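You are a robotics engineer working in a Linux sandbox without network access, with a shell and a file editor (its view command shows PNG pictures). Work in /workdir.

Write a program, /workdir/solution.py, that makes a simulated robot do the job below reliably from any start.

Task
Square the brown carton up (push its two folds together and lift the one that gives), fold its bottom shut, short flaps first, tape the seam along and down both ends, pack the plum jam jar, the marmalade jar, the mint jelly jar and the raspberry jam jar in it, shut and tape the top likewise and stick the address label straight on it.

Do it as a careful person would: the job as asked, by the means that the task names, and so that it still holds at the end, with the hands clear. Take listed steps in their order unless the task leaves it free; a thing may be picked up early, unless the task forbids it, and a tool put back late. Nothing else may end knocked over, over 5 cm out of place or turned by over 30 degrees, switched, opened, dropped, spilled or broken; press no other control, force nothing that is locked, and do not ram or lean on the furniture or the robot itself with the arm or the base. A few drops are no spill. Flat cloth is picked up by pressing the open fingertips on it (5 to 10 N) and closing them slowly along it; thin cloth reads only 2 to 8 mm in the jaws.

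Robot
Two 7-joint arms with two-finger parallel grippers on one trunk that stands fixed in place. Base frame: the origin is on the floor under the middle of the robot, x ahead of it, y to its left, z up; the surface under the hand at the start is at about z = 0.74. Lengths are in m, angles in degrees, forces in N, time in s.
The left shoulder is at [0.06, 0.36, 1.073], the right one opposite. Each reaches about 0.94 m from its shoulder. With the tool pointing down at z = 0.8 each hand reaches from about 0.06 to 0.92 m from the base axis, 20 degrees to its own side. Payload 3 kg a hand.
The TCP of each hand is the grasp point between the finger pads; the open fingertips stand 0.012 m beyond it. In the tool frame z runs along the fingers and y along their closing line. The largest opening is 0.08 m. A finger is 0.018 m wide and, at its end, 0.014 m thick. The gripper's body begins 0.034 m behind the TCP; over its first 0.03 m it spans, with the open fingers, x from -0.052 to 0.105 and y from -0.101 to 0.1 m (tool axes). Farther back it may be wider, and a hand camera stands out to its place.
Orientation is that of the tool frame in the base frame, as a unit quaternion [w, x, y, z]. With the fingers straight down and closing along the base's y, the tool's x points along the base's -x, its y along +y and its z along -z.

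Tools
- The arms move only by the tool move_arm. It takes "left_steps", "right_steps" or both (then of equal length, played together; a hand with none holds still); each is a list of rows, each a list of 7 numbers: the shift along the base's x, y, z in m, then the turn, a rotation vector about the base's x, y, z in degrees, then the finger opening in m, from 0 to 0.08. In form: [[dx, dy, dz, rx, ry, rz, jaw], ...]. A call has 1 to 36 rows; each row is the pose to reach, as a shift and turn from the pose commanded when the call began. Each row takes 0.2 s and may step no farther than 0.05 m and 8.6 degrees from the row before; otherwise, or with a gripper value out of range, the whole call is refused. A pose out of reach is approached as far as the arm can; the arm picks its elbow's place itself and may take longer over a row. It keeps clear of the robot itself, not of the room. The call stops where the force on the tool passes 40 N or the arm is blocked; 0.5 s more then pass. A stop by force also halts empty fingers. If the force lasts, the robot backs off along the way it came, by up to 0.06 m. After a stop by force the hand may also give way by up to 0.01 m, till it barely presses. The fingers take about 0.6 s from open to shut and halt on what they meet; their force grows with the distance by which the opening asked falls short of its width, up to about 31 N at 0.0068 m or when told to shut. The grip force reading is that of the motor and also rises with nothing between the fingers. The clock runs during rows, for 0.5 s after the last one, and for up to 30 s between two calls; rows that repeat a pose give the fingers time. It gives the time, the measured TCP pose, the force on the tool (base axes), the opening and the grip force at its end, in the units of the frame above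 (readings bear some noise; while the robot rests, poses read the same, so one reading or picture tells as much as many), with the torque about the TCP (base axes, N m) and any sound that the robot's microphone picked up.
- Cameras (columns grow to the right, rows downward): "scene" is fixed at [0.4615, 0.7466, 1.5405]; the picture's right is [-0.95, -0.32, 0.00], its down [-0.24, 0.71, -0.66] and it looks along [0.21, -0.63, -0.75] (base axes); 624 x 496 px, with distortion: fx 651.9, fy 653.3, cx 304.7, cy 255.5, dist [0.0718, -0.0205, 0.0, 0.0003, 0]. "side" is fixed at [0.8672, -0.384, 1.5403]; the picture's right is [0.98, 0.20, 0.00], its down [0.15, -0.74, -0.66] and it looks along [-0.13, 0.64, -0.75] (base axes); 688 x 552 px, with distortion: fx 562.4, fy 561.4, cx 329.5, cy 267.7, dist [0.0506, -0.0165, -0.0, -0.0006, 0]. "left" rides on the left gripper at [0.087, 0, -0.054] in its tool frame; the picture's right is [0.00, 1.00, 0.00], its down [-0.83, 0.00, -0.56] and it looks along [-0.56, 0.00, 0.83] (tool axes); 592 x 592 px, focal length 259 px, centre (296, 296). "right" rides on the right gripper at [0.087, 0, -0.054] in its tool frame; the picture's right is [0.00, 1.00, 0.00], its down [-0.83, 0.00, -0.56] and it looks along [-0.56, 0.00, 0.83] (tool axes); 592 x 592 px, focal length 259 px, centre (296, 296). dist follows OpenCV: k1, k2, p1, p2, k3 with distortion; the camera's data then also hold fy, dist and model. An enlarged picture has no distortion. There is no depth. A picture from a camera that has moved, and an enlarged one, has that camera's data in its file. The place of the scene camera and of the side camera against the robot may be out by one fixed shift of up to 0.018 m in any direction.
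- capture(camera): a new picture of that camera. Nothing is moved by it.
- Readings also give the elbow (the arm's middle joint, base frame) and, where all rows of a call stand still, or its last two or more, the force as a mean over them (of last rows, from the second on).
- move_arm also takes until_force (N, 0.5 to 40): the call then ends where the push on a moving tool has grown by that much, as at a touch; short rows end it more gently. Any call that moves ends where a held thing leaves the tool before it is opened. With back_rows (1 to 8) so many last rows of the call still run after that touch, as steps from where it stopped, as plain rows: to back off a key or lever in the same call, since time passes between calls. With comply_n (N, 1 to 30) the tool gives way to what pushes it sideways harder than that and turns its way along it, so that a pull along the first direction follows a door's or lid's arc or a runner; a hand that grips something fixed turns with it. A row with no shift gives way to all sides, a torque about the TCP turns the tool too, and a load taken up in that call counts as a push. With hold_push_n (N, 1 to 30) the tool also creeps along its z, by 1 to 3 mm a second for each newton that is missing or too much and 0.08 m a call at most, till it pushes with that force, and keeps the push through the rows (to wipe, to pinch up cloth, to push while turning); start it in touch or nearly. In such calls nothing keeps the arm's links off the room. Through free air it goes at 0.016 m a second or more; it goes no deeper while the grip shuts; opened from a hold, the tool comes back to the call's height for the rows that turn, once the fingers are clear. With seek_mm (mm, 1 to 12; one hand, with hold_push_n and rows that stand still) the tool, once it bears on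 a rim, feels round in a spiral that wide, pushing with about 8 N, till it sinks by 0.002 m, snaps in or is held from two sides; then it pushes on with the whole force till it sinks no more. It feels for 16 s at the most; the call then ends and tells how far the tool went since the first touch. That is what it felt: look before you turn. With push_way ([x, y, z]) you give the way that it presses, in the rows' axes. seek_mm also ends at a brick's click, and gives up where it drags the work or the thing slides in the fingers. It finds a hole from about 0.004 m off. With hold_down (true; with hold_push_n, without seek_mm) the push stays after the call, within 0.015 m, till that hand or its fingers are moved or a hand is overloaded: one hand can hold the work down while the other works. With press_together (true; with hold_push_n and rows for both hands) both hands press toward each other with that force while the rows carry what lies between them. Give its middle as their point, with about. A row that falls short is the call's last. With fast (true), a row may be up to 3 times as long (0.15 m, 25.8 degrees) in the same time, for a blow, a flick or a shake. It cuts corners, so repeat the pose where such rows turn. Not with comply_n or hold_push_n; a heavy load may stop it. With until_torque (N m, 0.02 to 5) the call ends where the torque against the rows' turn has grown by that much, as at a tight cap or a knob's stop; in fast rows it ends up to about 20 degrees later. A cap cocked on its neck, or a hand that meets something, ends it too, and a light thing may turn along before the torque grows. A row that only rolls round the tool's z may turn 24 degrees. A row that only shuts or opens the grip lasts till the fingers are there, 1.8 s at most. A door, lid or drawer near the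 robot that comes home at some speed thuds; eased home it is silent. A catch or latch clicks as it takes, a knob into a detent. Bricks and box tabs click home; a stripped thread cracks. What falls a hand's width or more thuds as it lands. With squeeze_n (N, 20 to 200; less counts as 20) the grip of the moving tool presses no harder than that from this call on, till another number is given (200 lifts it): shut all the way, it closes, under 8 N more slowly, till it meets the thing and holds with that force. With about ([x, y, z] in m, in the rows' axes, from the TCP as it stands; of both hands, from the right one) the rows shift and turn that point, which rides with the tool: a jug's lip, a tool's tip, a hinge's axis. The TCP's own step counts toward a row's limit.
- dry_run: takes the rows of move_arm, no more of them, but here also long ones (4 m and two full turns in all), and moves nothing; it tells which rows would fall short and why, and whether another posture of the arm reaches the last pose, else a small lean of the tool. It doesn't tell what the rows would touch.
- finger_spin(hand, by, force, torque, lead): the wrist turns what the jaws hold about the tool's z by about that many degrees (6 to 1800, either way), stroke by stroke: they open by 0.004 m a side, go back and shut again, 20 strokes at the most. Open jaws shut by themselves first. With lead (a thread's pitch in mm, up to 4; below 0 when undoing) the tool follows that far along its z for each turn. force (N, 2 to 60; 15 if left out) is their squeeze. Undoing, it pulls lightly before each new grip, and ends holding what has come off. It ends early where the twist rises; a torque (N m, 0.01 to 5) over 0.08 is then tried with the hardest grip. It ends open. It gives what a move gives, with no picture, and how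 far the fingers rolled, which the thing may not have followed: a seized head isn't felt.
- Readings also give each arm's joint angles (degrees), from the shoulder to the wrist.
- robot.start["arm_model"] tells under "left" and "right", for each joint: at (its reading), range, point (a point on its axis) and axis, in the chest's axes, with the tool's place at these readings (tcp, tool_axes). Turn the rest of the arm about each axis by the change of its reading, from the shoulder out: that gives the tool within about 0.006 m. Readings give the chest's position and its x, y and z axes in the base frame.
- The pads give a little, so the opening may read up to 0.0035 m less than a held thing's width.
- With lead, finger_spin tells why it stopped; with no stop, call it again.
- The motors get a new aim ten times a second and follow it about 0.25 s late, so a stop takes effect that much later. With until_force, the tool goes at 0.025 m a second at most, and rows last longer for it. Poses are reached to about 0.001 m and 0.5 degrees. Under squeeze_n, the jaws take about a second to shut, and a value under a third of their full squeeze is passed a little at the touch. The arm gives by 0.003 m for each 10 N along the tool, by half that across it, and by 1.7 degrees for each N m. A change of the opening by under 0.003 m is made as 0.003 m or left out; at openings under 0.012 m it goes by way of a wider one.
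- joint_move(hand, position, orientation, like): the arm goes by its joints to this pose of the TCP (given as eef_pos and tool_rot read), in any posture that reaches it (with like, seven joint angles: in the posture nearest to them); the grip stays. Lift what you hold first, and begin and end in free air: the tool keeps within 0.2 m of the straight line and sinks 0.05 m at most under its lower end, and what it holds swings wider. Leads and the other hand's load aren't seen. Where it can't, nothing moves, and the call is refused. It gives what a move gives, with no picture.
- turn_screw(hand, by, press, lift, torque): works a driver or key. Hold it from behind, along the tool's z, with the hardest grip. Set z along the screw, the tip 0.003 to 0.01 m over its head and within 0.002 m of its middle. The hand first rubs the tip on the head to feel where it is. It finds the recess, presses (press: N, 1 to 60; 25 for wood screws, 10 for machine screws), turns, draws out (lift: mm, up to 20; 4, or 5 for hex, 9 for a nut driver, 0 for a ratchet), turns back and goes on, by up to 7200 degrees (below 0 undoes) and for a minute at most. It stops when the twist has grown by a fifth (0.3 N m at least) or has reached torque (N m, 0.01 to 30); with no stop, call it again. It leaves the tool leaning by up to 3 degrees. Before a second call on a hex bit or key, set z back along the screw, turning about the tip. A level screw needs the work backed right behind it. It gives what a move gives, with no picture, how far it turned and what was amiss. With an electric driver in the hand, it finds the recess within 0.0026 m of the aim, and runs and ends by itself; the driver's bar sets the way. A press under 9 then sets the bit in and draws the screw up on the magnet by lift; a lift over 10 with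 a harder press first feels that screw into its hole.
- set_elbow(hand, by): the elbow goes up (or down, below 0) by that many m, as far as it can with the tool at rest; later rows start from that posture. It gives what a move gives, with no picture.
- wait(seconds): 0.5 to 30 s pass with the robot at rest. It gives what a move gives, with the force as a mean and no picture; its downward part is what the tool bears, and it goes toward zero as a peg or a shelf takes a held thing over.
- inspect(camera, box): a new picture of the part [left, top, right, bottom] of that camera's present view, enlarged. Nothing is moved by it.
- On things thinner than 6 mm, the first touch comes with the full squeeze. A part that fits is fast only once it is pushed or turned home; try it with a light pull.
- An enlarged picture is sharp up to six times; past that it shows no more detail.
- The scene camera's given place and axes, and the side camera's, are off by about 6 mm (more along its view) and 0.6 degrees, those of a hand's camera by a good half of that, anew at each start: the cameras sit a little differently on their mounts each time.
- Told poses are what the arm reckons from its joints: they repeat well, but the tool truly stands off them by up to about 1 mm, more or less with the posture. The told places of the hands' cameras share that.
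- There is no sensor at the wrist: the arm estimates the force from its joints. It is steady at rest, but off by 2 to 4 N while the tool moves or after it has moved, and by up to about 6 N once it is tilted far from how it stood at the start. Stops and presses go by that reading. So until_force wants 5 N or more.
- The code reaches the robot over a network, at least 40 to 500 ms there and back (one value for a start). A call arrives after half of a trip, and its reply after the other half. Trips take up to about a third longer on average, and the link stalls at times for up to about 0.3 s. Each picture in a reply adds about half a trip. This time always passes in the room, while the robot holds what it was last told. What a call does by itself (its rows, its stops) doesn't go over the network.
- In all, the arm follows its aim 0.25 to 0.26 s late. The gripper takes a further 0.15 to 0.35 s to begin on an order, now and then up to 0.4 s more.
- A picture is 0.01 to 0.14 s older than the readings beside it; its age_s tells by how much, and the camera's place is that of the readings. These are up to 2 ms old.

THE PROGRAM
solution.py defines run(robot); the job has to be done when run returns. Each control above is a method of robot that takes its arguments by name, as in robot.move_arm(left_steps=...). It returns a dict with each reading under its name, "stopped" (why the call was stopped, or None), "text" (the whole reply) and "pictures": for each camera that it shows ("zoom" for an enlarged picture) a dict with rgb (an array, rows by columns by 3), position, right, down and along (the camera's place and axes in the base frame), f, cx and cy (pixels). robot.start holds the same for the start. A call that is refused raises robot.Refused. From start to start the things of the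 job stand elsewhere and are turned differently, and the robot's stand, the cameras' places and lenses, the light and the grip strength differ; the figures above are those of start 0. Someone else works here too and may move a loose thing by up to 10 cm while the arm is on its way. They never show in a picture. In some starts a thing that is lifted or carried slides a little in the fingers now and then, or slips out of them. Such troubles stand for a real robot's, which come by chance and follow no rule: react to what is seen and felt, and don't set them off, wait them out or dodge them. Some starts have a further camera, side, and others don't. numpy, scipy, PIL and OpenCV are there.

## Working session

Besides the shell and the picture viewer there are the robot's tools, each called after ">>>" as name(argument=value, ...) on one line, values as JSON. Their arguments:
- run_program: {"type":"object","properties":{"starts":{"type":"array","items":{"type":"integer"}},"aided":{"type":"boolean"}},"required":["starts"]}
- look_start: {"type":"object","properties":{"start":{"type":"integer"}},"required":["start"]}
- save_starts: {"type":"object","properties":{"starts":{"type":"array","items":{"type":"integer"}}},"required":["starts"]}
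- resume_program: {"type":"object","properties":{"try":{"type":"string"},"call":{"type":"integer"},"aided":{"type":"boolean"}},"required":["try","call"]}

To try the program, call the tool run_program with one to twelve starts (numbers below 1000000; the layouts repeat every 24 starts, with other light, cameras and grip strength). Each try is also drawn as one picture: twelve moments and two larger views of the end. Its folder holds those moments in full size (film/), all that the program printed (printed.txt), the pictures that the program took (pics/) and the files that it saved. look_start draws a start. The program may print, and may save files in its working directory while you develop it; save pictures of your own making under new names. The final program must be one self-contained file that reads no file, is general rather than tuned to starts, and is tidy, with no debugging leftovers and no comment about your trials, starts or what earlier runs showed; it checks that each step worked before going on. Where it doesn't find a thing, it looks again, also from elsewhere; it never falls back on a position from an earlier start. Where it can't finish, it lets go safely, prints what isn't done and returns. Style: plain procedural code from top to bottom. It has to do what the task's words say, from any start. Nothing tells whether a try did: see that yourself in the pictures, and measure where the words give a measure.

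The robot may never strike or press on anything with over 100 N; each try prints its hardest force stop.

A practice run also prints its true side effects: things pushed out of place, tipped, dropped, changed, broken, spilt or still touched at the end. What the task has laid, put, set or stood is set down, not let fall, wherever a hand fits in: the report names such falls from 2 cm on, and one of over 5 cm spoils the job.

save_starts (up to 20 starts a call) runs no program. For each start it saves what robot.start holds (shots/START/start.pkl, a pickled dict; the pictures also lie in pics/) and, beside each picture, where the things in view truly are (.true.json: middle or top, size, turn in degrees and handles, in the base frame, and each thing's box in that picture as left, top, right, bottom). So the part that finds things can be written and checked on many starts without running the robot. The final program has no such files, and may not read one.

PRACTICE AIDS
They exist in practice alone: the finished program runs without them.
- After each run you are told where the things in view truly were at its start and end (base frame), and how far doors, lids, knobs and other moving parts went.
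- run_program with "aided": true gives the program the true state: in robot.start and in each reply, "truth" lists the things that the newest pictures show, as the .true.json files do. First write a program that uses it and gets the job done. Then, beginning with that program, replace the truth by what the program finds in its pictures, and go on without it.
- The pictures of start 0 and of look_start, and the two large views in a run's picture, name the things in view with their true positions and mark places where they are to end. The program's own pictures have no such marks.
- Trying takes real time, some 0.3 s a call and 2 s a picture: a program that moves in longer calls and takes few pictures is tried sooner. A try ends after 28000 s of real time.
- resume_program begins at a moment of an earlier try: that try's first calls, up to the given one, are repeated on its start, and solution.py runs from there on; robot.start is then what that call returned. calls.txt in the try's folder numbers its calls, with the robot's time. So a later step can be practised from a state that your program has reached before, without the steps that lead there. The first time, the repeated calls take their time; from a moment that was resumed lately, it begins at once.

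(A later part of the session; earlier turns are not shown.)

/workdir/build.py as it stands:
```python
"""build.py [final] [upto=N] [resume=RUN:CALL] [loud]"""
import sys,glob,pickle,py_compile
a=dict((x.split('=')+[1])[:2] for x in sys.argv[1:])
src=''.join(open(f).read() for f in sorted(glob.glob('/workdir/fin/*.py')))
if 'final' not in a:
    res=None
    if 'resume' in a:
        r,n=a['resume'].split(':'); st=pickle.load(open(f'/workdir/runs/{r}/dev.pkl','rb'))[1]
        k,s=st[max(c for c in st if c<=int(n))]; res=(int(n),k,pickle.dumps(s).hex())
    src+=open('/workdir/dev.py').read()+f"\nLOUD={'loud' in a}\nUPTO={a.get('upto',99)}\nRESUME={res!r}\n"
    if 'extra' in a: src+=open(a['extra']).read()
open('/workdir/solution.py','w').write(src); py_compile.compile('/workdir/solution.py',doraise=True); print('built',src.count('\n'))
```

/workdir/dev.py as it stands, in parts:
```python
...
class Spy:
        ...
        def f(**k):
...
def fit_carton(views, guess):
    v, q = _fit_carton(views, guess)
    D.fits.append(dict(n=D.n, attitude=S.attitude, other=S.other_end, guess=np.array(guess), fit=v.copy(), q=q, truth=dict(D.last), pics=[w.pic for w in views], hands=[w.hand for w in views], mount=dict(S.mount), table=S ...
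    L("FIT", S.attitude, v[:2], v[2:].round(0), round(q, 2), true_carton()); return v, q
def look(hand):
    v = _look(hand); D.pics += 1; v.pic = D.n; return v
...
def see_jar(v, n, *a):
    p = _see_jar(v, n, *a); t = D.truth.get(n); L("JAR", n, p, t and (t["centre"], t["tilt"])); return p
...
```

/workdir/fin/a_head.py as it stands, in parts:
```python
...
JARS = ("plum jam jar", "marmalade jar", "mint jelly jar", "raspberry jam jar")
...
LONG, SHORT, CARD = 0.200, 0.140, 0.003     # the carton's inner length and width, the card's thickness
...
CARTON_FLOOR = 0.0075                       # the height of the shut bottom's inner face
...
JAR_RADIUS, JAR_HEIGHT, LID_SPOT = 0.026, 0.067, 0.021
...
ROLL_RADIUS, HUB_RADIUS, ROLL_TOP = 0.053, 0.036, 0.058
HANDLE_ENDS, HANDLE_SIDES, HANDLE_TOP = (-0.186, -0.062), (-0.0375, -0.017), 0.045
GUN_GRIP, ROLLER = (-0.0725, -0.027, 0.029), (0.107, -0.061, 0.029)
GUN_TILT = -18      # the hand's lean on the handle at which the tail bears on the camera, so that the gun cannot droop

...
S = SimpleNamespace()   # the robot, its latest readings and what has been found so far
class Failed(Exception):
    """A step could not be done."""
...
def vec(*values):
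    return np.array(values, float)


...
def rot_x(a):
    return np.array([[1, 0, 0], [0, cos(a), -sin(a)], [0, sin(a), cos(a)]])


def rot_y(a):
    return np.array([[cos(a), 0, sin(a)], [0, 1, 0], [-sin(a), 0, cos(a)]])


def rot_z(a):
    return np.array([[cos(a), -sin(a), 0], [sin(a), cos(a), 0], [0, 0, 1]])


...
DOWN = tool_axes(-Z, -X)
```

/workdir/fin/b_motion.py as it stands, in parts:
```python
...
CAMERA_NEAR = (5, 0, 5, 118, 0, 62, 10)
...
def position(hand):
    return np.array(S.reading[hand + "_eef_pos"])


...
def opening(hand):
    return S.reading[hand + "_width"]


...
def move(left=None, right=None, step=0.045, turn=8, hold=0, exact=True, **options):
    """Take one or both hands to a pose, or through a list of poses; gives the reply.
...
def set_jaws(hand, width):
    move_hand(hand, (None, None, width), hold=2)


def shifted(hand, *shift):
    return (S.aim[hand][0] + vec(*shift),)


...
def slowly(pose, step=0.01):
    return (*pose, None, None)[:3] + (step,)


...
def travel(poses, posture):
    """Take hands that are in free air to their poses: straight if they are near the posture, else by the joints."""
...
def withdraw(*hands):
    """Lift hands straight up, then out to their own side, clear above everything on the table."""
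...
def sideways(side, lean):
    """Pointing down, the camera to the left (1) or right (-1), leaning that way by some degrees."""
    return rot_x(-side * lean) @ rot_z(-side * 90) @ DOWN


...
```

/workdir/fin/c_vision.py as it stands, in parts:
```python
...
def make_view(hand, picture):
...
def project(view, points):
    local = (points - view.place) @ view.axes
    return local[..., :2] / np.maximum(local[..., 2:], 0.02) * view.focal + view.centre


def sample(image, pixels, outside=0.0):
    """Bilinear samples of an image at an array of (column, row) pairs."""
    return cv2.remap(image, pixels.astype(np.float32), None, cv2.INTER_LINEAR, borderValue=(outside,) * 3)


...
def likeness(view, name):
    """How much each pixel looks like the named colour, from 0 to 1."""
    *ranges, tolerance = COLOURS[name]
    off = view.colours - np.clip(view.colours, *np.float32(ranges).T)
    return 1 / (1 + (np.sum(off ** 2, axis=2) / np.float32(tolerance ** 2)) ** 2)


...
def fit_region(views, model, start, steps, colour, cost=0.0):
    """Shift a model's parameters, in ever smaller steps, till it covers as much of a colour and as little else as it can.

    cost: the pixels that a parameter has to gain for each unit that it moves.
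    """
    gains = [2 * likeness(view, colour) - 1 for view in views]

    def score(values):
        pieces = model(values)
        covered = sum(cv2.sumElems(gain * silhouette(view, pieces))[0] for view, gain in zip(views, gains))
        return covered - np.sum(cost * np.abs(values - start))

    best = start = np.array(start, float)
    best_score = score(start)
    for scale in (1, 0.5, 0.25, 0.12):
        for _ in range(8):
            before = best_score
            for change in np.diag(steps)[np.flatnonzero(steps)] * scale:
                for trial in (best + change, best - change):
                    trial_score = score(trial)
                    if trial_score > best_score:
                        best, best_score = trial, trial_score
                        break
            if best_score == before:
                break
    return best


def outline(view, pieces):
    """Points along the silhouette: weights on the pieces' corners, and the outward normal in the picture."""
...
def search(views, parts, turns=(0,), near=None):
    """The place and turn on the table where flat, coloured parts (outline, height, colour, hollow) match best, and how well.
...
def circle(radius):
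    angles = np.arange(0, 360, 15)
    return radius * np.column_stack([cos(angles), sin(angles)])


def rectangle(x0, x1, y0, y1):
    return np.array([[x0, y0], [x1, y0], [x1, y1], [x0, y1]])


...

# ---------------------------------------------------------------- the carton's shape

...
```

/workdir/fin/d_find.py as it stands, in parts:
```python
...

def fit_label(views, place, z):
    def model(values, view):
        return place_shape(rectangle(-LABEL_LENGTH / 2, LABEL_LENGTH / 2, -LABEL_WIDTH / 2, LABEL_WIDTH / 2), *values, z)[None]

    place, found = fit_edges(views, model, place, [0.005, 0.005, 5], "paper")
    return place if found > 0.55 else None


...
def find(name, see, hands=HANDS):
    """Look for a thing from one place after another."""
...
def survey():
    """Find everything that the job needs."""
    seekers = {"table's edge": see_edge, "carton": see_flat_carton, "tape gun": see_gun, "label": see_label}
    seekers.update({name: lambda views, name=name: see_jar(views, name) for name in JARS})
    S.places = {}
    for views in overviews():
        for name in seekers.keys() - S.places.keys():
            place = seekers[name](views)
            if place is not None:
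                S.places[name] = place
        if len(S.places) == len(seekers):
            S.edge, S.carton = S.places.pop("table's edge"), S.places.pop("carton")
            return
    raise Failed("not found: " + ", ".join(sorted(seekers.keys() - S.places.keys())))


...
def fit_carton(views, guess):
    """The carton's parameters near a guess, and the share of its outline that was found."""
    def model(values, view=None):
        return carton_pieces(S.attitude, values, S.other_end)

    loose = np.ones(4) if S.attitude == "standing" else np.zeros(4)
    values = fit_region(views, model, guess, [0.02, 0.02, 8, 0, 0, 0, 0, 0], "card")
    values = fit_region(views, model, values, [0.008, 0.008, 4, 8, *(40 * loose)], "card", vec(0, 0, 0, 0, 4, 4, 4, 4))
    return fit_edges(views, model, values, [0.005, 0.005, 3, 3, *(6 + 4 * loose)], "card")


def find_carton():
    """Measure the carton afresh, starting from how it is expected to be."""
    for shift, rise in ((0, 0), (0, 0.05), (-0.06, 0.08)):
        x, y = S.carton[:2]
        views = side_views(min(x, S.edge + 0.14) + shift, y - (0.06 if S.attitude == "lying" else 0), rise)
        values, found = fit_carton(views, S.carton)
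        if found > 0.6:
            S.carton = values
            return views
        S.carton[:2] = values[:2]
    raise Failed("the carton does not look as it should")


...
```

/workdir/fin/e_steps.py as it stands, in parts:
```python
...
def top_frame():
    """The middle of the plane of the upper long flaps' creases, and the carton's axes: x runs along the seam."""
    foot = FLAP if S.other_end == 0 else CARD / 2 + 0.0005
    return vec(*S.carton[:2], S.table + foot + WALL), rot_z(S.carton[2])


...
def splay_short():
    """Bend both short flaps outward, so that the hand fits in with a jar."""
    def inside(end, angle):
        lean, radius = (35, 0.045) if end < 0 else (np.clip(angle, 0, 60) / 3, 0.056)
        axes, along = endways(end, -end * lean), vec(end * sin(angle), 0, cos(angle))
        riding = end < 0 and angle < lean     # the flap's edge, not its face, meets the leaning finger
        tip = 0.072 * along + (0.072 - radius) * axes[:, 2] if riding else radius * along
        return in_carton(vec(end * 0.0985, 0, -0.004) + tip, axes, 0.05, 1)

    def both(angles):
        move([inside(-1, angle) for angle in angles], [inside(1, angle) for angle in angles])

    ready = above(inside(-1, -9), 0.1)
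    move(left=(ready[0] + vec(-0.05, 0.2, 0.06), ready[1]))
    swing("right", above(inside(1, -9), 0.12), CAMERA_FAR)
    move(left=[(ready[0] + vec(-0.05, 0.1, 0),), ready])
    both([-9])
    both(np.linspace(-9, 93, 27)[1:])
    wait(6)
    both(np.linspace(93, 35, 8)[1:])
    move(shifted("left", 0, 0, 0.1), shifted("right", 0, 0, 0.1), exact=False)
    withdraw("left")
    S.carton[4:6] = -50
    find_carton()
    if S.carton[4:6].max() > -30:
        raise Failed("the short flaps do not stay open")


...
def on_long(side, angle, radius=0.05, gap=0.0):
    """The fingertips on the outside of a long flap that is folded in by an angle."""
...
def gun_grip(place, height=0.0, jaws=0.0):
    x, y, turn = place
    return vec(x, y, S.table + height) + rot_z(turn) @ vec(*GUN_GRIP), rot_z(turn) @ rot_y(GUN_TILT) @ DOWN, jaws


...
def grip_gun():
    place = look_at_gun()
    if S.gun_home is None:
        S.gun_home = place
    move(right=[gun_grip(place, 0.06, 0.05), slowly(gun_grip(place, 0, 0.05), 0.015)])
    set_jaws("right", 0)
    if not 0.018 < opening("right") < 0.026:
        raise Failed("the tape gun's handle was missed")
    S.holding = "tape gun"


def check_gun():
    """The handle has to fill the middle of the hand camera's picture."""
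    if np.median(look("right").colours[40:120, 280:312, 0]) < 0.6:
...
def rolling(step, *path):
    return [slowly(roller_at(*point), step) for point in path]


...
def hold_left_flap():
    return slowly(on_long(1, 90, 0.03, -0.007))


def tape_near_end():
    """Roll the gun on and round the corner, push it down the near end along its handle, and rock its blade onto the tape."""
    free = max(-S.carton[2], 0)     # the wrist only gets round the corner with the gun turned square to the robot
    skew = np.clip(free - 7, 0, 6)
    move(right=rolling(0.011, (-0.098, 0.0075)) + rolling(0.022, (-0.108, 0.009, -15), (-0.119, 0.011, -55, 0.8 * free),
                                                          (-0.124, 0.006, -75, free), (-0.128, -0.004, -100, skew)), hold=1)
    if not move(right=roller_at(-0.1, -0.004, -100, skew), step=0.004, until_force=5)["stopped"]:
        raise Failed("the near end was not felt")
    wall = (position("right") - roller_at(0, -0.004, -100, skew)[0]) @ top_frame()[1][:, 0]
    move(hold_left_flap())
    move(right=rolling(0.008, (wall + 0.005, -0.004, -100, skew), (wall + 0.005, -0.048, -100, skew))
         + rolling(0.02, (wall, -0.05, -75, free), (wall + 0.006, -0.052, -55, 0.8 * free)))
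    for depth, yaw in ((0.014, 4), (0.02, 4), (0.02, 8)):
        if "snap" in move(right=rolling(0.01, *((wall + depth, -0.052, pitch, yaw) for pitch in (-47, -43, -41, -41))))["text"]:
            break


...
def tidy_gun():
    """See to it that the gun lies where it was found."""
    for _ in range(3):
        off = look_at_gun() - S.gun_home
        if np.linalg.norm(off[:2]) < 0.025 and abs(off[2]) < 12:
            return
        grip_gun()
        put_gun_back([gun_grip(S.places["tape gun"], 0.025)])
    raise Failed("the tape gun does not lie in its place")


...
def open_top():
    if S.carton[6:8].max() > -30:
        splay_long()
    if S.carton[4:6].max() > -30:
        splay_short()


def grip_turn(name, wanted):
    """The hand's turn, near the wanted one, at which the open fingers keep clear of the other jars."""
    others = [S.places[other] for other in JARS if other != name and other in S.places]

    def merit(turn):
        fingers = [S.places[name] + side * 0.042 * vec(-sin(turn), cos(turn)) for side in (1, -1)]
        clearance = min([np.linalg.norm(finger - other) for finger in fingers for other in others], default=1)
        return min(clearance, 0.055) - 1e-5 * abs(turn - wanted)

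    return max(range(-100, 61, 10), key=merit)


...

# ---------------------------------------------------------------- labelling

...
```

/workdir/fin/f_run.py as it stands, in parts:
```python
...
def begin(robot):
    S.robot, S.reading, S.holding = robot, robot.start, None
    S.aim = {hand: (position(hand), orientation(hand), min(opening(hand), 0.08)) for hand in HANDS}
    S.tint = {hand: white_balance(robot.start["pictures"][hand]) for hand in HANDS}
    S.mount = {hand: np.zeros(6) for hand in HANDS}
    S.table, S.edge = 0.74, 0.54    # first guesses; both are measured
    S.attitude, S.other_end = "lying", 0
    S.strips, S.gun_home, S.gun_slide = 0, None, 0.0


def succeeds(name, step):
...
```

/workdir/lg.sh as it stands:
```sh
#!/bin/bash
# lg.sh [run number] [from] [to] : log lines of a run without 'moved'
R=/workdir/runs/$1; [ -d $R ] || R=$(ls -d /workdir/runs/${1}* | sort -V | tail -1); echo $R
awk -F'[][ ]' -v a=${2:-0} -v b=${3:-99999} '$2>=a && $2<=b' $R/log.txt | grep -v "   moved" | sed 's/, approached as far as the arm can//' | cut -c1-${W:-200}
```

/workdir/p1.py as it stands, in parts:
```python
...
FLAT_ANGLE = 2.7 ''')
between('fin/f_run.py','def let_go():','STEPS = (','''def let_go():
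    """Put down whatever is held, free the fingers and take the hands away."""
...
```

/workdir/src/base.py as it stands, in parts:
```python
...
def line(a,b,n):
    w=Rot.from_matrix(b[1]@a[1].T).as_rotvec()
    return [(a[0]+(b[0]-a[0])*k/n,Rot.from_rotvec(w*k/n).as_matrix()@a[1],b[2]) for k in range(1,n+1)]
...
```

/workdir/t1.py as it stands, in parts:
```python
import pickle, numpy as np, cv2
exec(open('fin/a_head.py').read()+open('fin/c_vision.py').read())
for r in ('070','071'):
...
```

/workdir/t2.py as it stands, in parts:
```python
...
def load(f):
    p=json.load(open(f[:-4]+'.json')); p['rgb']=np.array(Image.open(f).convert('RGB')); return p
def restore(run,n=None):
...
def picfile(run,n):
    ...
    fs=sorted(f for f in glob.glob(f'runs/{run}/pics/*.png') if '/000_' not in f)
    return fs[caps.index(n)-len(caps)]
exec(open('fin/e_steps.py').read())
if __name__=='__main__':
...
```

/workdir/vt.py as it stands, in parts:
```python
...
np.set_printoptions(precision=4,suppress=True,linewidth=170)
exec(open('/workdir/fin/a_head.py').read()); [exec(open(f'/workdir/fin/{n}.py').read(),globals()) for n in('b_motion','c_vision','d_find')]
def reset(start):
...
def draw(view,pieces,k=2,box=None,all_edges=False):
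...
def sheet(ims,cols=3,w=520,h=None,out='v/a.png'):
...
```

```bash
cd /workdir && python3 - <<'EOF'
import re
p='fin/e_steps.py'; s=open(p).read()
a=s.index('def grip_turn('); b=s.index('# ---------------------------------------------------------------- labelling')
new='''def from_carton(points):
    """Places on the table in the carton's own axes."""
    return (points - S.carton[:2]) @ rot_z(S.carton[2])[:2, :2]


def inside_carton(place):
    return np.all(np.abs(from_carton(place)) < (LONG / 2, SHORT / 2))


def gap_to_jars(points, jars):
    return min([np.linalg.norm(point - jar) - JAR_RADIUS for point in points for jar in jars], default=1)


def grip_turn(name, wanted):
    """The hand's turn, near the wanted one, at which it keeps clear of the other jars and of the carton's open flaps."""
    others = [S.places[other] for other in JARS if other != name and other in S.places]
    body = np.vstack([rectangle(-0.03, 0.03, -0.1, 0.1), rectangle(-0.11, 0.052, -0.025, 0.025)])

    def merit(turn):
        frame = rot_z(turn)[:2, :2]
        fingers = gap_to_jars([S.places[name] + frame @ (0, y) for y in (0.042, -0.042)], others)
        corners = np.abs(from_carton(S.places[name] + body @ frame.T))
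        flaps = min(np.max(corners - reach, axis=1).min() for reach in ((0.16, 0.07), (0.1, 0.13)))
        return 3 * min(fingers, 0.014) + min(fingers, 0.029) / 3 + min(flaps, 0.015) - 1e-5 * abs(turn - wanted)

    return max(range(-100, 61, 10), key=merit)


def look_at_jar(name, wanted_turn):
    """Find a jar, ending with a look from close above it, the hand turned to take it."""
    for _ in range(5):
        before = S.places[name]
        travel({"left": (vec(*before, S.table + JAR_HEIGHT + 0.17), rot_z(grip_turn(name, wanted_turn)) @ DOWN, 0.07)}, CAMERA_NEAR)
        if not inside_carton(before):
            move((vec(*before, S.table + JAR_HEIGHT + 0.06),), hold=1)
        place = see_jar([look("left")], name)
        S.places[name] = find(name, lambda views: see_jar(views, name), ["left"]) if place is None else place
        if place is not None and np.linalg.norm(place - before) < 0.015:
            return place
    raise Failed(f"the {name} cannot be made out")


def lid_point(place, height=0.0):
    return vec(*place, S.table + JAR_HEIGHT - 0.002 + height)


def put_jar_back():
    place = S.places[S.holding]
    height = max(position("left")[2] - lid_point(place)[2], 0.17)
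    move([(lid_point(position("left")[:2], height),), (lid_point(place, height), rot_z(grip_turn(S.holding, 0)) @ DOWN),
          (lid_point(place, 0.04),)], step=0.03)
    move((lid_point(place),), until_force=8)
    set_jaws("left", 0.07)
    S.holding = None


def free_spot():
    """Where the next jar goes, in the carton's axes: the middle of a quarter, or as near to it as jar and fingers fit."""
    def merit(choice):
        spot, shift = choice
        jar = gap_to_jars([spot], S.packed) - JAR_RADIUS - 0.004
        fingers = gap_to_jars([spot + (0.042, 0), spot - (0.042, 0)], S.packed) - 0.01
        return 5 * min(jar, fingers, 0) - shift

    quarters = [vec(end, side) for side in (-1, 1) for end in (1, -1)]
    return max(((quarter * (0.046 + x, 0.031 + y), np.hypot(x, y)) for quarter in quarters
                for x in np.arange(-6, 2) * 0.005 for y in np.arange(-3, 3) * 0.005), key=merit)[0]


def lift_jar(name):
    lid = lid_point(S.places[name])
    move([(lid + 0.03 * Z,), slowly((lid,), 0.015)], step=0.03)
    set_jaws("left", 0)
    if abs(opening("left") - 2 * JAR_RADIUS) > 0.006:
        raise Failed(f"the {name} was missed")
    S.holding = name
    move([slowly((lid + 0.02 * Z,)), (lid + 0.165 * Z,)])


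def lower_jar_in(name, spot):
    """Set the held jar into the carton, leaning toward the middle to clear the short flap."""
    values, found = fit_carton([look("right")], S.carton)
    if found < 0.6:
        raise Failed("the carton does not look as it should")
    S.carton[:3] = values[:3]
    end, side = np.sign(spot)
    frame, lean = rot_z(S.carton[2]), rot_y(-end * 12)
    foot = vec(*S.carton[:2], S.table + CARTON_FLOOR) + frame @ vec(spot[0] - end * JAR_RADIUS, spot[1], 0)
    down = foot + frame @ lean @ vec(end * JAR_RADIUS, 0, JAR_HEIGHT - 0.002)
    turned = rot_z(side * 90) @ DOWN
    move([(down + 0.155 * Z, frame @ turned), (down + 0.105 * Z, frame @ lean @ turned), slowly((down + 0.08 * Z,), 0.015)])
    move((down,), step=0.01, hold=1, until_force=12)
    if position("left")[2] > down[2] + 0.012:
        raise Failed(f"the {name} does not go in")
    move((S.aim["left"][0] + frame @ vec(end * 0.005, 0, 0), None, 0.07), hold=2)
    S.holding, S.places[name] = None, down[:2]
    move((down + 0.19 * Z,))


def pack_jar(name):
    spot = free_spot()
    move(right=(vec(S.carton[0], S.carton[1] - 0.27, S.table + 0.36), sideways(-1, 18)))
    if not inside_carton(look_at_jar(name, S.carton[2] + np.sign(spot[1]) * 90)):
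        lift_jar(name)
        lower_jar_in(name, spot)
    place = see_jar(find_carton(), name, CARTON_FLOOR, S.carton[:2])
    if place is None or not inside_carton(place):
        raise Failed(f"the {name} does not stand in the carton")
    S.packed.append(from_carton(place))
    del S.places[name]


def pack():
    open_top()
    for name in JARS:
        if name in S.places:
            pack_jar(name)


'''
s=s[:a]+new+s[b:]
s=s.replace('''    free = max(-S.carton[2], 0)     # the wrist''','''    low = -0.05 if S.other_end == 0 else -0.0435
    free = max(-S.carton[2], 0)     # the wrist''')
s=s.replace('''(wall + 0.005, -0.048, -100, skew))
         + rolling(0.02, (wall, -0.05, -75, free), (wall + 0.006, -0.052, -55, 0.8 * free)))''','''(wall + 0.005, low, -100, skew))
         + rolling(0.02, (wall, low, -75, free), (wall + 0.006, low, -55, 0.8 * free)))''')
s=s.replace("(wall + depth, -0.052, pitch, yaw)","(wall + depth, low, pitch, yaw)")
s=s.replace("return slowly(on_long(1, 90, 0.03, -0.007))","return slowly(on_long(1, 90, 0.03, -0.006), 0.006)")
s=s.replace('''    if S.gun_home is None:
        S.gun_home = place
    move(right=[gun_grip(place, 0.06''','''    move(right=[gun_grip(place, 0.06''')
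s=s.replace('''    S.holding = "tape gun"

''','''    S.holding = "tape gun"
    if S.gun_home is None:
        S.gun_home = place

''')
s=s.replace("np.linalg.norm(off[:2]) < 0.025 and","np.linalg.norm(off[:2]) < 0.02 and")
s=s.replace('''    move(shifted("left", 0, 0, 0.1), shifted("right", 0, 0, 0.1), exact=False)
    withdraw("left")''','''    move([shifted("left", 0, 0, 0.08), shifted("left", -0.04, 0.12, 0.1)], shifted("right", 0, 0, 0.1), exact=False)
    withdraw("left")''')
open(p,'w').write(s)
p='fin/d_find.py'; s=open(p).read()
s=s.replace("        if found > 0.6:\n            S.carton = values","        if found > (0.45 if S.attitude == \"lying\" else 0.6):\n            S.carton = values")
s=s.replace('''        for name in seekers.keys() - S.places.keys():
            place = seekers[name](views)
            if place is not None:''','''        for name, see in seekers.items():
            place = S.places[name] if name in S.places else see(views)
            if place is not None:''')
open(p,'w').write(s)
p='fin/f_run.py'; s=open(p).read()
s=s.replace("    S.strips, S.gun_home, S.gun_slide = 0, None, 0.0\n","    S.strips, S.gun_home, S.gun_slide = 0, None, 0.0\n    S.packed = []\n")
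open(p,'w').write(s)
p='dev.py'; s=open(p).read()
s=s.replace("        S.strips, S.gun_home, S.gun_slide = 0, None, 0.0\n","        S.strips, S.gun_home, S.gun_slide, S.packed = 0, None, 0.0, []\n")
open(p,'w').write(s)
EOF
python3 build.py resume=086_start2:203 upto=8
```

```text
built 1595
```

>>> resume_program(try="086_start2", call=203, aided=true)

```text
start 2: the program ran to its end; ended at 800 s after 171 calls; force stops 0; side effects: none; picture: runs/090_start2/film.png
truly, at the start (base frame, m): brown carton middle [0.705, 0.109, 0.742], turned -75.0 degrees; plum jam jar middle [0.6, 0.309, 0.773], turned -86.0 degrees; brown carton inside top [0.665, 0.098, 0.813], turned -75.0 degrees; marmalade jar middle [0.618, 0.404, 0.773], turned -75.0 degrees; mint jelly jar middle [0.69, 0.278, 0.773], turned -77.0 degrees; raspberry jam jar middle [0.706, 0.387, 0.773], turned -81.0 degrees; address label middle [0.806, 0.346, 0.815], turned -90.0 degrees; brown carton back bottom flap middle [0.66, -0.048, 0.751], turned to 0.0 degrees (shut 90.0, open 0.0); brown carton right bottom flap middle [0.671, -0.076, 0.744], turned to -0.0 degrees (shut 90.0, open 0.0); brown carton front bottom flap middle [0.624, 0.087, 0.742], turned to 0.0 degrees (shut 90.0, open 0.0); brown carton left bottom flap middle [0.62, 0.117, 0.748], turned to 0.0 degrees (shut 90.0, open 0.0); brown carton back wall middle [0.741, -0.027, 0.751], turned to 178.0 degrees (shut 90.0, open 0.0); brown carton right wall middle [0.748, -0.056, 0.744], turned to 2.0 degrees (shut 90.0, open 0.0); brown carton left wall middle [0.698, 0.138, 0.748], turned to 2.0 degrees (shut 90.0, open 0.0); brown carton back top flap middle [0.822, -0.006, 0.751], turned to 0.0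 degrees (shut 90.0, open 0.0); pressing block middle [0.28, 0.64, 0.758], turned 0.0 degrees
truly, at the end (base frame, m): brown carton middle [0.659, 0.1, 0.79], turned -9.0 degrees; plum jam jar middle [0.692, -0.009, 0.781], turned -84.0 degrees; brown carton inside top [0.648, 0.029, 0.748], turned -9.0 degrees; marmalade jar middle [0.596, 0.005, 0.781], turned -104.0 degrees; mint jelly jar middle [0.699, 0.053, 0.781], turned -55.0 degrees; raspberry jam jar middle [0.608, 0.068, 0.781], turned -58.0 degrees; address label middle [0.806, 0.346, 0.815], turned -90.0 degrees; pressing block middle [0.28, 0.64, 0.758], turned 0.0 degrees
truly, parts that move: brown carton back bottom flap turns from 90 (shut) to 0 (open) degrees: 0 at the start, -89.7 to 90.3 on the way, 90 at the end; brown carton right bottom flap turns from 90 (shut) to 0 (open) degrees: -0 at the start, -0 to 111.5 on the way, 89.7 at the end; brown carton front bottom flap turns from 90 (shut) to 0 (open) degrees: 0 at the start, -88.9 to 90.4 on the way, 90 at the end; brown carton left bottom flap turns from 90 (shut) to 0 (open) degrees: 0 at the start, 0 to 112.7 on the way, 89.7 at the end; brown carton back wall turns from 90 (shut) to 0 (open) degrees: 178 at the start, 46.3 to 178 on the way, 91.6 at the end; brown carton right wall turns from 90 (shut) to 0 (open) degrees: 2 at the start, 2 to 133.7 on the way, 88.4 at the end; brown carton left wall turns from 90 (shut) to 0 (open) degrees: 2 at the start, 2 to 133.7 on the way, 88.4 at the end; brown carton back top flap turns from 90 (shut) to 0 (open) degrees: 0 at the start, -88.5 to 90.4 on the way, 90.3 at the end
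Trouble while packing the jars: the plum jam jar was missed.
[374 800s] END
```

```bash
cd /workdir; W=175 ./lg.sh 090 203 400 | grep -E "FIT|JAR|lower_jar|TAPE|near_end|lay_tape" | cut -c1-150
```

```text
[207 461s] JAR plum jam jar [0.599 0.309] ([0.6, 0.309, 0.773], 0)
[216 472s] FIT standing [0.643 0.027] [ -9.  92. -58. -54. -50. -50.] 0.96 T[0.653 0.097 0.79 ] y-9.0 t90 in[0.642, 0.026, 0.748] bbf=90 btf=-51 bw=92
[220 476s] JAR plum jam jar None ([0.615, 0.246, 0.773], 0)
[224 482s] JAR plum jam jar [0.614 0.246] ([0.615, 0.246, 0.773], 0)
[227 487s] JAR plum jam jar [0.614 0.246] ([0.615, 0.246, 0.773], 0)
[231 492s] FIT standing [0.642 0.028] [ -9.  91. -59. -55. -50. -51.] 0.93 T[0.653 0.097 0.79 ] y-9.0 t90 in[0.642, 0.026, 0.748] btf=-51 fbf=90 ftf=-
[232 492s] lower_jar_in:1320 l[ 0.669 -0.009  0.897] F[-1 -1 -2] w0.0494 g36
[233 495s] lower_jar_in:1321 l[ 0.668 -0.008  0.818] F[-2  0 -3] w0.0494 g36
[234 499s] lower_jar_in:1324 l[ 0.674 -0.009  0.818] F[-1  1  0] w0.0705
[235 500s] lower_jar_in:1326 l[ 0.668 -0.008  1.007] F[ 0  0 -2] w0.0704
[240 506s] FIT standing [0.643 0.027] [ -9.  92. -58. -54. -51. -50.] 0.96 T[0.653 0.097 0.79 ] y-9.0 t90 in[0.642, 0.026, 0.748] bbf=90 btf=-51 bw=92
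[240 506s] JAR plum jam jar [ 0.684 -0.011] ([0.686, -0.011, 0.781], 0)
[244 510s] JAR marmalade jar [0.617 0.405] ([0.618, 0.404, 0.773], 0)
[248 515s] FIT standing [0.642 0.027] [ -9.  91. -60. -54. -50. -50.] 0.93 T[0.653 0.097 0.79 ] y-9.0 t90 in[0.642, 0.026, 0.748] btf=-51 bw=92 fbf=90
[249 515s] lower_jar_in:1320 l[0.606 0.001 0.897] F[-2  0 -2] w0.0493 g36
[250 519s] lower_jar_in:1321 l[0.605 0.001 0.817] F[-1  0 -2] w0.0493 g36
[251 523s] lower_jar_in:1324 l[0.6   0.002 0.817] F[-1 -1  1] w0.0703
[252 524s] lower_jar_in:1326 l[0.606 0.002 1.007] F[-1 -1 -1] w0.0703
[257 531s] FIT standing [0.643 0.027] [ -9.  92. -58. -54. -51. -51.] 0.96 T[0.653 0.097 0.79 ] y-9.0 t90 in[0.642, 0.026, 0.748] bbf=90 btf=-51 bw=92
[257 531s] JAR marmalade jar [0.589 0.004] ([0.59, 0.003, 0.781], 0)
[261 538s] JAR mint jelly jar [0.69  0.278] ([0.69, 0.278, 0.773], 0)
[265 544s] FIT standing [0.643 0.028] [ -9.  91. -60. -54. -50. -51.] 0.91 T[0.653 0.097 0.79 ] y-9.0 t90 in[0.642, 0.026, 0.748] btf=-51 fbf=90 ftf=-
[266 544s] lower_jar_in:1320 l[0.678 0.054 0.897] F[ 0  1 -1] w0.0492 g36
[267 546s] lower_jar_in:1321 l[0.678 0.054 0.817] F[-2 -1 -4] w0.0492 g36
[268 550s] lower_jar_in:1324 l[0.683 0.053 0.818] F[-1  0 -1] w0.0702
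[269 551s] lower_jar_in:1326 l[0.678 0.054 1.007] F[-2  0 -1] w0.0702
[275 562s] FIT standing [0.643 0.027] [ -9.  92. -58. -54. -51. -50.] 0.97 T[0.653 0.097 0.79 ] y-9.0 t90 in[0.642, 0.026, 0.748] bbf=90 btf=-51 bw=92
[275 562s] JAR mint jelly jar [0.691 0.051] ([0.693, 0.05, 0.781], 0)
[279 569s] JAR raspberry jam jar [0.706 0.388] ([0.706, 0.387, 0.773], 0)
[283 574s] FIT standing [0.643 0.028] [ -9.  91. -60. -55. -51. -51.] 0.93 T[0.653 0.097 0.79 ] y-9.0 t90 in[0.642, 0.026, 0.748] btf=-51 bw=92 fbf=90
[284 574s] lower_jar_in:1320 l[0.616 0.064 0.897] F[-1  0 -3] w0.0494 g36
[285 577s] lower_jar_in:1321 l[0.616 0.064 0.817] F[-1 -2 -2] w0.0494 g36
[286 581s] lower_jar_in:1324 l[0.611 0.064 0.817] F[-1 -1 -1] w0.0704
[287 582s] lower_jar_in:1326 l[0.616 0.064 1.008] F[-1 -2  0] w0.0704
[293 594s] FIT standing [0.643 0.027] [ -9.  92. -58. -54. -50. -50.] 0.96 T[0.653 0.097 0.79 ] y-9.0 t90 in[0.642, 0.026, 0.748] bbf=90 btf=-51 bw=92
[293 594s] JAR raspberry jam jar [0.6   0.067] ([0.601, 0.066, 0.781], 0)
[304 627s] FIT standing [0.642 0.027] [ -9.  92.  62. -54. -51. -50.] 0.97 T[0.653 0.097 0.79 ] y-9.0 t90 in[0.641, 0.027, 0.748] bbf=90 btf=-51 bw=92
[316 660s] FIT standing [0.641 0.027] [ -9.  92.  63.  61. -50. -50.] 0.95 T[0.653 0.097 0.79 ] y-9.0 t90 in[0.641, 0.027, 0.748] bbf=90 btf=-51 bw=92
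[331 701s] FIT standing [0.645 0.03 ] [-9. 91. 88. 85. 52. 51.] 0.87 T[0.656 0.1   0.79 ] y-10.0 t90 in[0.644, 0.029, 0.748] bbf=90 btf=52 bw=92 fbf=9
[332 701s] lay_tape:1104 r[ 0.642 -0.199  1.1  ] F[-1  1 -2] w0.0798
[333 703s] lay_tape:1104 r[ 0.459 -0.46   1.1  ] F[-1  0 -2] w0.0798
[334 706s] lay_tape:1105 l[0.592 0.069 0.984] F[ 0 -2 -1] w0.0800 q[102  28 -67 132  50   9 -13]
[335 710s] lay_tape:1106 l[0.591 0.04  0.943] F[-1 -2 -2] w0.0500
[336 711s] lay_tape:1107 l[0.59  0.041 0.855] F[-2 -1 13] w0.0294
[346 734s] lay_tape:1110 r[0.68  0.023 1.036] F[ 3  5 13] w0.0220 g36 heard: rip, rip
[347 737s] lay_tape:1111 l[0.652 0.085 0.854] F[-2  3  7] w0.0601
[348 742s] tape_near_end:1085 r[0.337 0.072 0.836] F[-2  4 -6] w0.0221 g37 heard: rip, rip, rip
[349 748s] tape_near_end:1087 r[0.347 0.071 0.836] F[-1  7 -4] w0.0221 g36 stopped in row 5 (right hand): the force on the tool changed by as much as 
[350 750s] tape_near_end:1090 l[0.652 0.085 0.854] F[-8  2 11] w0.0603
[351 751s] tape_near_end:1091 r[0.405 0.052 0.927] F[-4  6 -4] w0.0221 g36 heard: rip, snap, rip, snap, rip, snap, rip, snap
[352 754s] tape_near_end:1094 r[0.448 0.057 0.954] F[-9  6 -6] w0.0225 g36 heard: snap, rip, snap
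[360 774s] FIT standing [0.648 0.029] [-9. 91. 92. 83. 86. 85.] 0.85 T[0.659 0.1   0.79 ] y-9.0 t90 in[0.648, 0.029, 0.748] bbf=90 btf=90 bw=92 fbf=90
[360 774s] TAPE True [0.43 0.46 0.45 0.46 0.45 0.47 0.45 0.46 0.46 0.48] slide 0.001
[363 781s] TAPE True [0.61 0.59 0.62] slide 0.001
[366 788s] TAPE True [0.53 0.5  0.39] slide 0.001
```

```bash
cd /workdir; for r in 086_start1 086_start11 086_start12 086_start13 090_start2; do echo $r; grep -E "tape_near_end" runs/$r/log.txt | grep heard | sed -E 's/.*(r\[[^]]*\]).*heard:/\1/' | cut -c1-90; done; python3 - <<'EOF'
from t2 import *
ims=[]
for run,n in (('090_start2',363),('090_start2',366)):
    restore(run); o,f=top_frame()
    v=make_view('right',load(picfile(run,n))); end=-1 if n==363 else 1
    ys,zs=np.arange(-0.08,0.08,0.0005),np.arange(0.005,-0.1,-0.0005)
    g=np.stack(np.broadcast_arrays(end*0.103,ys,zs[:,None]),-1)@f.T+o
    ims.append(sample(v.rgb,project(v,g)).astype(np.uint8))
sheet(ims,2,480,315)
EOF
```

```text
086_start1
r[0.332 0.083 0.904] rip, rip
r[0.342 0.083 0.905] rip stopped in row 5 (right hand): the force on the tool changed by a
r[0.403 0.071 0.987] rip
r[0.446 0.069 1.015] snap
r[0.324 0.082 0.836] rip, rip
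r[0.335 0.081 0.836] rip stopped in row 4 (right hand): the force on the tool changed by a
r[0.394 0.061 0.919] rip, snap, rip
r[0.437 0.063 0.947] snap
086_start11
r[0.336 0.09  0.905] rip, rip
r[0.347 0.089 0.905] rip stopped in row 5 (right hand): the force on the tool changed by a
r[0.406 0.069 0.987] rip
r[0.449 0.07  1.014] snap
r[0.34  0.085 0.836] rip, rip
r[0.35  0.083 0.836] rip stopped in row 4 (right hand): the force on the tool changed by a
r[0.409 0.064 0.919] rip, snap, rip
r[0.452 0.069 0.946] snap
086_start12
r[0.333 0.098 0.905] rip, rip, rip
r[0.402 0.078 0.987] rip
r[0.446 0.081 1.014] snap
r[0.324 0.077 0.836] rip, rip stops so far: 1, the hardest at 40 N
r[0.333 0.075 0.835] rip stops so far: 1, the hardest at 40 N stopped in row 5 (right hand
r[0.392 0.056 0.919] rip, snap, rip stops so far: 1, the hardest at 40 N
r[0.434 0.058 0.946] rip, snap stops so far: 1, the hardest at 40 N
086_start13
r[0.334 0.062 0.905] rip, rip, rip
r[0.405 0.051 0.987] rip
r[0.446 0.049 1.015] snap
r[0.327 0.074 0.836] rip, rip
r[0.336 0.072 0.836] rip stopped in row 5 (right hand): the force on the tool changed by a
r[0.395 0.052 0.919] rip, snap, rip
r[0.438 0.056 0.946] rip, snap
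090_start2
r[0.337 0.072 0.836] rip, rip, rip
r[0.405 0.052 0.927] rip, snap, rip, snap, rip, snap, rip, snap
r[0.448 0.057 0.954] snap, rip, snap
```

View /workdir/v/a.png

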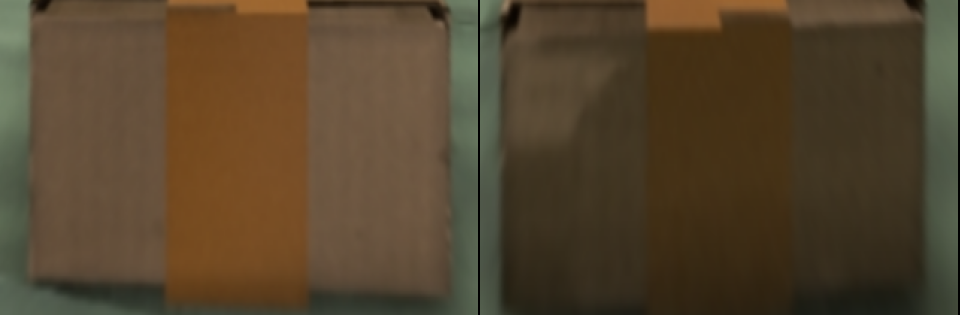

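```bash
cd /workdir && cat > legs.py <<'EOF'
from t2 import *
import re
def legs(run):
    ns=[int(l.split()[0][1:]) for l in open(f'runs/{run}/log.txt') if ' TAPE ' in l and l.count('0.')<=5]
    for n,end in zip(ns[-2:],(-1,1)):
        restore(run,n-1); o,f=top_frame(); v=make_view('right',load(picfile(run,n)))
        ys,zs=np.arange(-0.06,0.06,0.001),np.arange(0,-0.09,-0.001)
        g=np.stack(np.broadcast_arrays(end*0.103,ys,zs[:,None]),-1)@f.T+o
        c=sample(v.colours,project(v,g)); d=c[...,0]-c[...,1]
        p=d[:,45:75].mean(1)-(d[:,5:25].mean(1)+d[:,95:115].mean(1))/2
        print(run,'near' if end<0 else 'far ',(p.reshape(-1,5).mean(1)*100).round().astype(int))
for r in sys.argv[1:]: legs(r)
EOF
python3 legs.py 090_start2 086_start1 086_start11 086_start13
```

```text
090_start2 near [58 59 58 59 59 60 60 61 60 61 61 62 62 63 62 62 61 64]
090_start2 far  [41 54 50 50 48 45 44 44 42 40 38 37 37 37 35 34 33 33]
086_start1 near [55 59 60 59 59 59 59 59 58 59 58 57 56 54 54 54 54 57]
086_start1 far  [48 60 60 53 52 50 49 48 47 47 46 45 44 45 44 44 42 43]
086_start11 near [57 60 59 59 60 60 60 60 61 60 60 60 62 62 62 62 62 64]
086_start11 far  [37 52 50 47 46 43 41 41 39 38 38 37 38 37 35 34 36 35]
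086_start13 near [61 63 63 63 63 63 63 63 63 63 63 62 61 60 59 58 58 62]
086_start13 far  [42 60 54 50 49 49 47 48 47 45 44 43 43 42 41 38 37 39]
```

```bash
cd /workdir
python3 - <<'EOF'
p='fin/e_steps.py'; s=open(p).read()
s=s.replace("    low = -0.05 if S.other_end == 0 else -0.0435\n","")
s=s.replace('''(wall + 0.005, low, -100, skew))
         + rolling(0.02, (wall, low, -75, free), (wall + 0.006, low, -55, 0.8 * free)))''','''(wall + 0.005, -0.049, -100, skew))
         + rolling(0.02, (wall, -0.05, -75, free), (wall + 0.006, -0.052, -55, 0.8 * free)))''')
s=s.replace("(wall + depth, low, pitch, yaw)","(wall + depth, -0.052, pitch, yaw)")
open(p,'w').write(s)
p='fin/a_head.py'; s=open(p).read()
s=s.replace('''GUN_TILT = -18 ''','''GUN_LIES = {"flat": (0, 0), "upside down": (180, 0), "on its belly": (90, 7.4), "on its back": (-90, 21)}  # roll, pitch
GUN_TILT = -18 ''')
open(p,'w').write(s)
p='fin/c_vision.py'; s=open(p).read()
s=s.replace('''    """How much each pixel looks like the named colour, from 0 to 1."""
''','''    """How much each pixel looks like the named colour, or one of several, from 0 to 1."""
    if isinstance(name, tuple):
        return np.max([likeness(view, one) for one in name], axis=0)
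''')
s=s.replace('''    cost: the pixels that a parameter has to gain for each unit that it moves.
''','''    Gives the parameters and the pixels gained. cost: the pixels that a parameter has to gain for each unit that it moves.
''')
s=s.replace('''                break
    return best

''','''                break
    return best, best_score

''')
s=s.replace("# ---------------------------------------------------------------- the carton's shape","# ---------------------------------------------------------------- the shapes of the tape gun and the carton\n\n"+'''def gun_axes(lie, turn):
    roll, pitch = GUN_LIES[lie]
    return rot_z(turn) @ rot_y(-pitch) @ rot_x(roll)


def gun_pieces(lie, place):
    """The gun's roll, its handle and the tape that runs to its roller, when the roll's middle is over a place."""
    tape = np.array([(0.03, 0.043), (0.029, 0.042), (ROLLER[0], ROLLER[1]), (ROLLER[0] + 0.012, ROLLER[1])])
    parts = ((circle(ROLL_RADIUS), 0.01, ROLL_TOP), (rectangle(*HANDLE_ENDS, *HANDLE_SIDES), 0.013, HANDLE_TOP),
             (tape, 0.01, ROLL_TOP))
    pieces = np.array([np.resize([(*point, z - 0.034) for point in shape for z in heights], (48, 3))
                       for shape, *heights in parts]) @ gun_axes(lie, place[2]).T
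    return pieces + (*place[:2], S.table + 0.034 if lie == "flat" else S.table - pieces[:2, :, 2].min())
''')
open(p,'w').write(s)
p='fin/d_find.py'; s=open(p).read()
s=s.replace('''    values = fit_region(views, model, guess,''','''    values, _ = fit_region(views, model, guess,''').replace("    values = fit_region(views, model, values,","    values, _ = fit_region(views, model, values,")
s=s.replace('''def fit_label(''','''def see_fallen_gun(views):
    """How the tape gun lies, whichever way up it is, and its place."""
    colours, fits = ("red", "roll"), []
    for lie in GUN_LIES:
        parts = []
        for piece, colour in zip(gun_pieces(lie, (0, 0, 0)), (colours, "red")):
            plan = cv2.convexHull(np.float32(piece[:, :2]))[:, 0]
            parts.append((0.8 * plan + 0.2 * plan.mean(axis=0), piece[:, 2].mean() - S.table + 0.015, colour, False))
        place, score = search(views, parts, range(-180, 180, 6))
        if score > 0.2:
            place, gain = fit_region(views, lambda values: gun_pieces(lie, values), place, [0.012, 0.012, 6], colours)
            fits.append((gain, lie, place))
    return max(fits, key=lambda fit: fit[0])[1:] if fits else None


def fit_label(''')
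open(p,'w').write(s)
EOF
cat > t10.py <<'EOF'
from t2 import *
_fr=fit_region
def fit_region(*a):
    r=_fr(*a); print('    ',r[0].round(3),round(r[1])); return r
import vt; vt.fit_region=fit_region
ims=[]
for run,names in (('087_start10',[('180_left','181_right'),('188_left','189_right'),('197_left','202_left')]),('088_start6',None)):
    restore(run)
    if not names:
        fs=[f.split('/')[-1][:-4] for f in sorted(glob.glob(f'runs/{run}/pics/*t.png'))]; names=[fs[0:2],fs[4:6],(fs[8],fs[10])]
    for pair in names:
        vs=[make_view(n.split('_')[1],load(f'runs/{run}/pics/{n}.png')) for n in pair]
        t=time.time(); r=see_fallen_gun(vs); print(run,pair,r,round(time.time()-t,1))
        for v in vs: ims.append(draw(v,gun_pieces(*r) if r else None,box='auto'))
sheet(ims,4,320,260)
EOF
python3 t10.py
```

```text
     [   0.906    0.133 -108.   ] -2944
     [  0.874   0.116 -96.   ] -1973
     [   0.857    0.134 -118.5  ] -791
     [   0.859    0.136 -117.   ] 858
087_start10 ('180_left', '181_right') ('on its back', array([   0.859,    0.136, -117.   ])) 2.4
     [   0.887    0.224 -162.   ] -2204
     [  0.881   0.128 -94.56 ] -3835
     [   0.876    0.163 -120.   ] -2614
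     [   0.895    0.2   -115.5  ] -2601
087_start10 ('188_left', '189_right') ('flat', array([   0.887,    0.224, -162.   ])) 2.4
     [   0.911    0.11  -102.   ] -3269
     [  0.908   0.089 -81.   ] -2906
     [  0.893   0.115 -99.84 ] -2823
     [   0.88     0.111 -105.72 ] -3014
087_start10 ('197_left', '202_left') ('on its belly', array([  0.8933,   0.1154, -99.84  ])) 2.6
     [  0.708  -0.338 -57.78 ] 1235
     [  0.673  -0.361 -54.   ] 1331
     [  0.7    -0.333 -47.28 ] 2218
     [  0.698  -0.342 -54.   ] 1727
088_start6 ['371_left', '372_right'] ('on its belly', array([  0.7004,  -0.3326, -47.28  ])) 2.6
     [  0.742  -0.291 -36.   ] 4230
     [  0.735  -0.304 -20.28 ] 3824
     [  0.719  -0.309 -36.   ] 5277
     [  0.723  -0.307 -37.5  ] 3661
088_start6 ['379_left', '380_right'] ('on its belly', array([  0.719 ,  -0.3086, -36.    ])) 2.6
     [  0.735  -0.284 -33.72 ] 14452
     [  0.747  -0.292 -13.5  ] 11238
     [  0.719  -0.309 -35.28 ] 17848
     [  0.723  -0.306 -36.   ] 9308
088_start6 ('389_right', '394_right') ('on its belly', array([  0.7186,  -0.309 , -35.28  ])) 2.5
```

View /workdir/v/a.png

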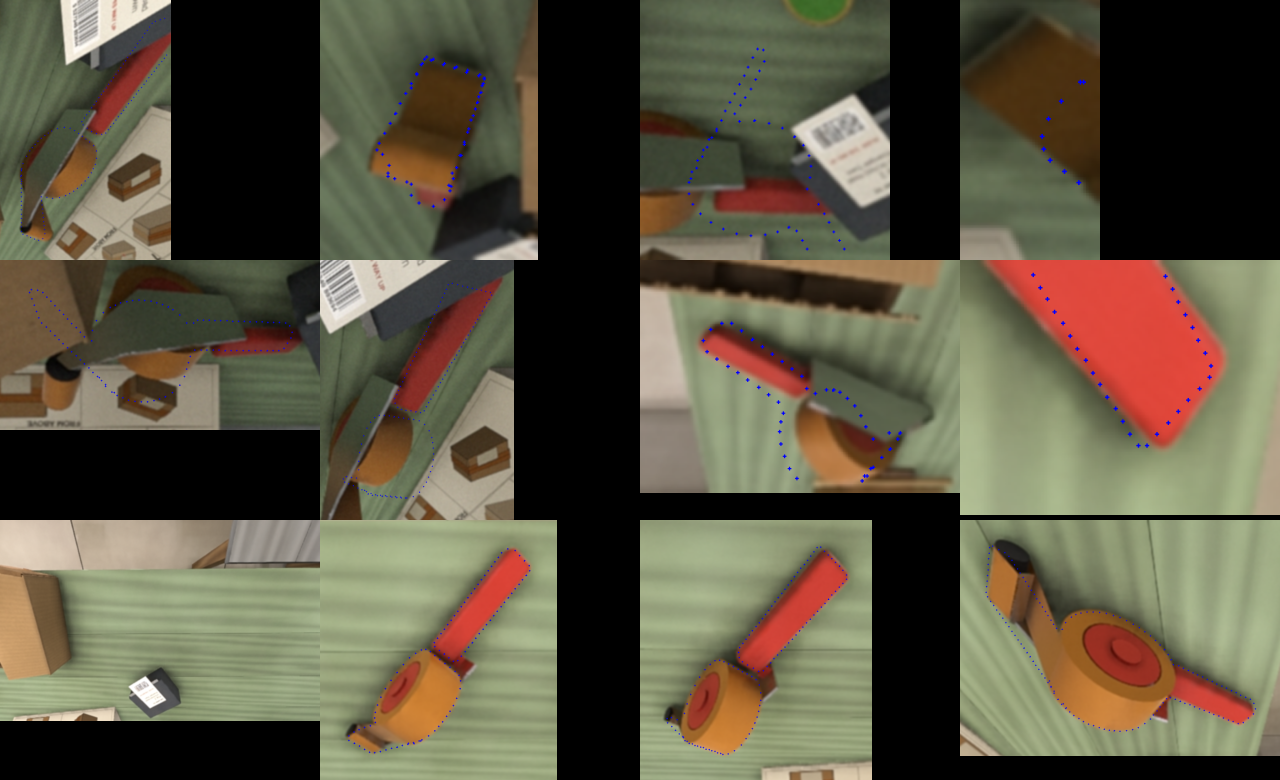

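```bash
cd /workdir && cat > t11.py <<'EOF'
from t2 import *
restore('087_start10')
R=gun_axes('on its back',-115); c=vec(0.873,0.172,0.789); o=c+R@vec(0.034,0.010,-0.029)
print('roll middle',o+R@vec(0,0,0.034))
v=make_view('left',load('runs/087_start10/pics/197_left.png'))
xs,ys=np.arange(-0.13,0.15,0.0004),np.arange(0.07,-0.1,-0.0004)
g=np.stack(np.broadcast_arrays(xs[None],ys[:,None],0.0015),-1)@R.T+o
im=sample(v.rgb,project(v,g)).astype(np.uint8)
for x in range(-120,141,20): cv2.line(im,(int((x+130)/0.4),0),(int((x+130)/0.4),425),(255,255,0) if x==0 else (90,90,255),1); cv2.putText(im,str(x),(int((x+130)/0.4)+2,12),0,0.4,(255,255,255))
for y in range(-80,61,20): cv2.line(im,(0,int((70-y)/0.4)),(700,int((70-y)/0.4)),(255,255,0) if y==0 else (90,90,255),1); cv2.putText(im,str(y),(2,int((70-y)/0.4)-2),0,0.4,(255,255,255))
Image.fromarray(im).save('v/a.png')
EOF
python3 t11.py
```

```text
roll middle [0.8626 0.1379 0.7918]
```

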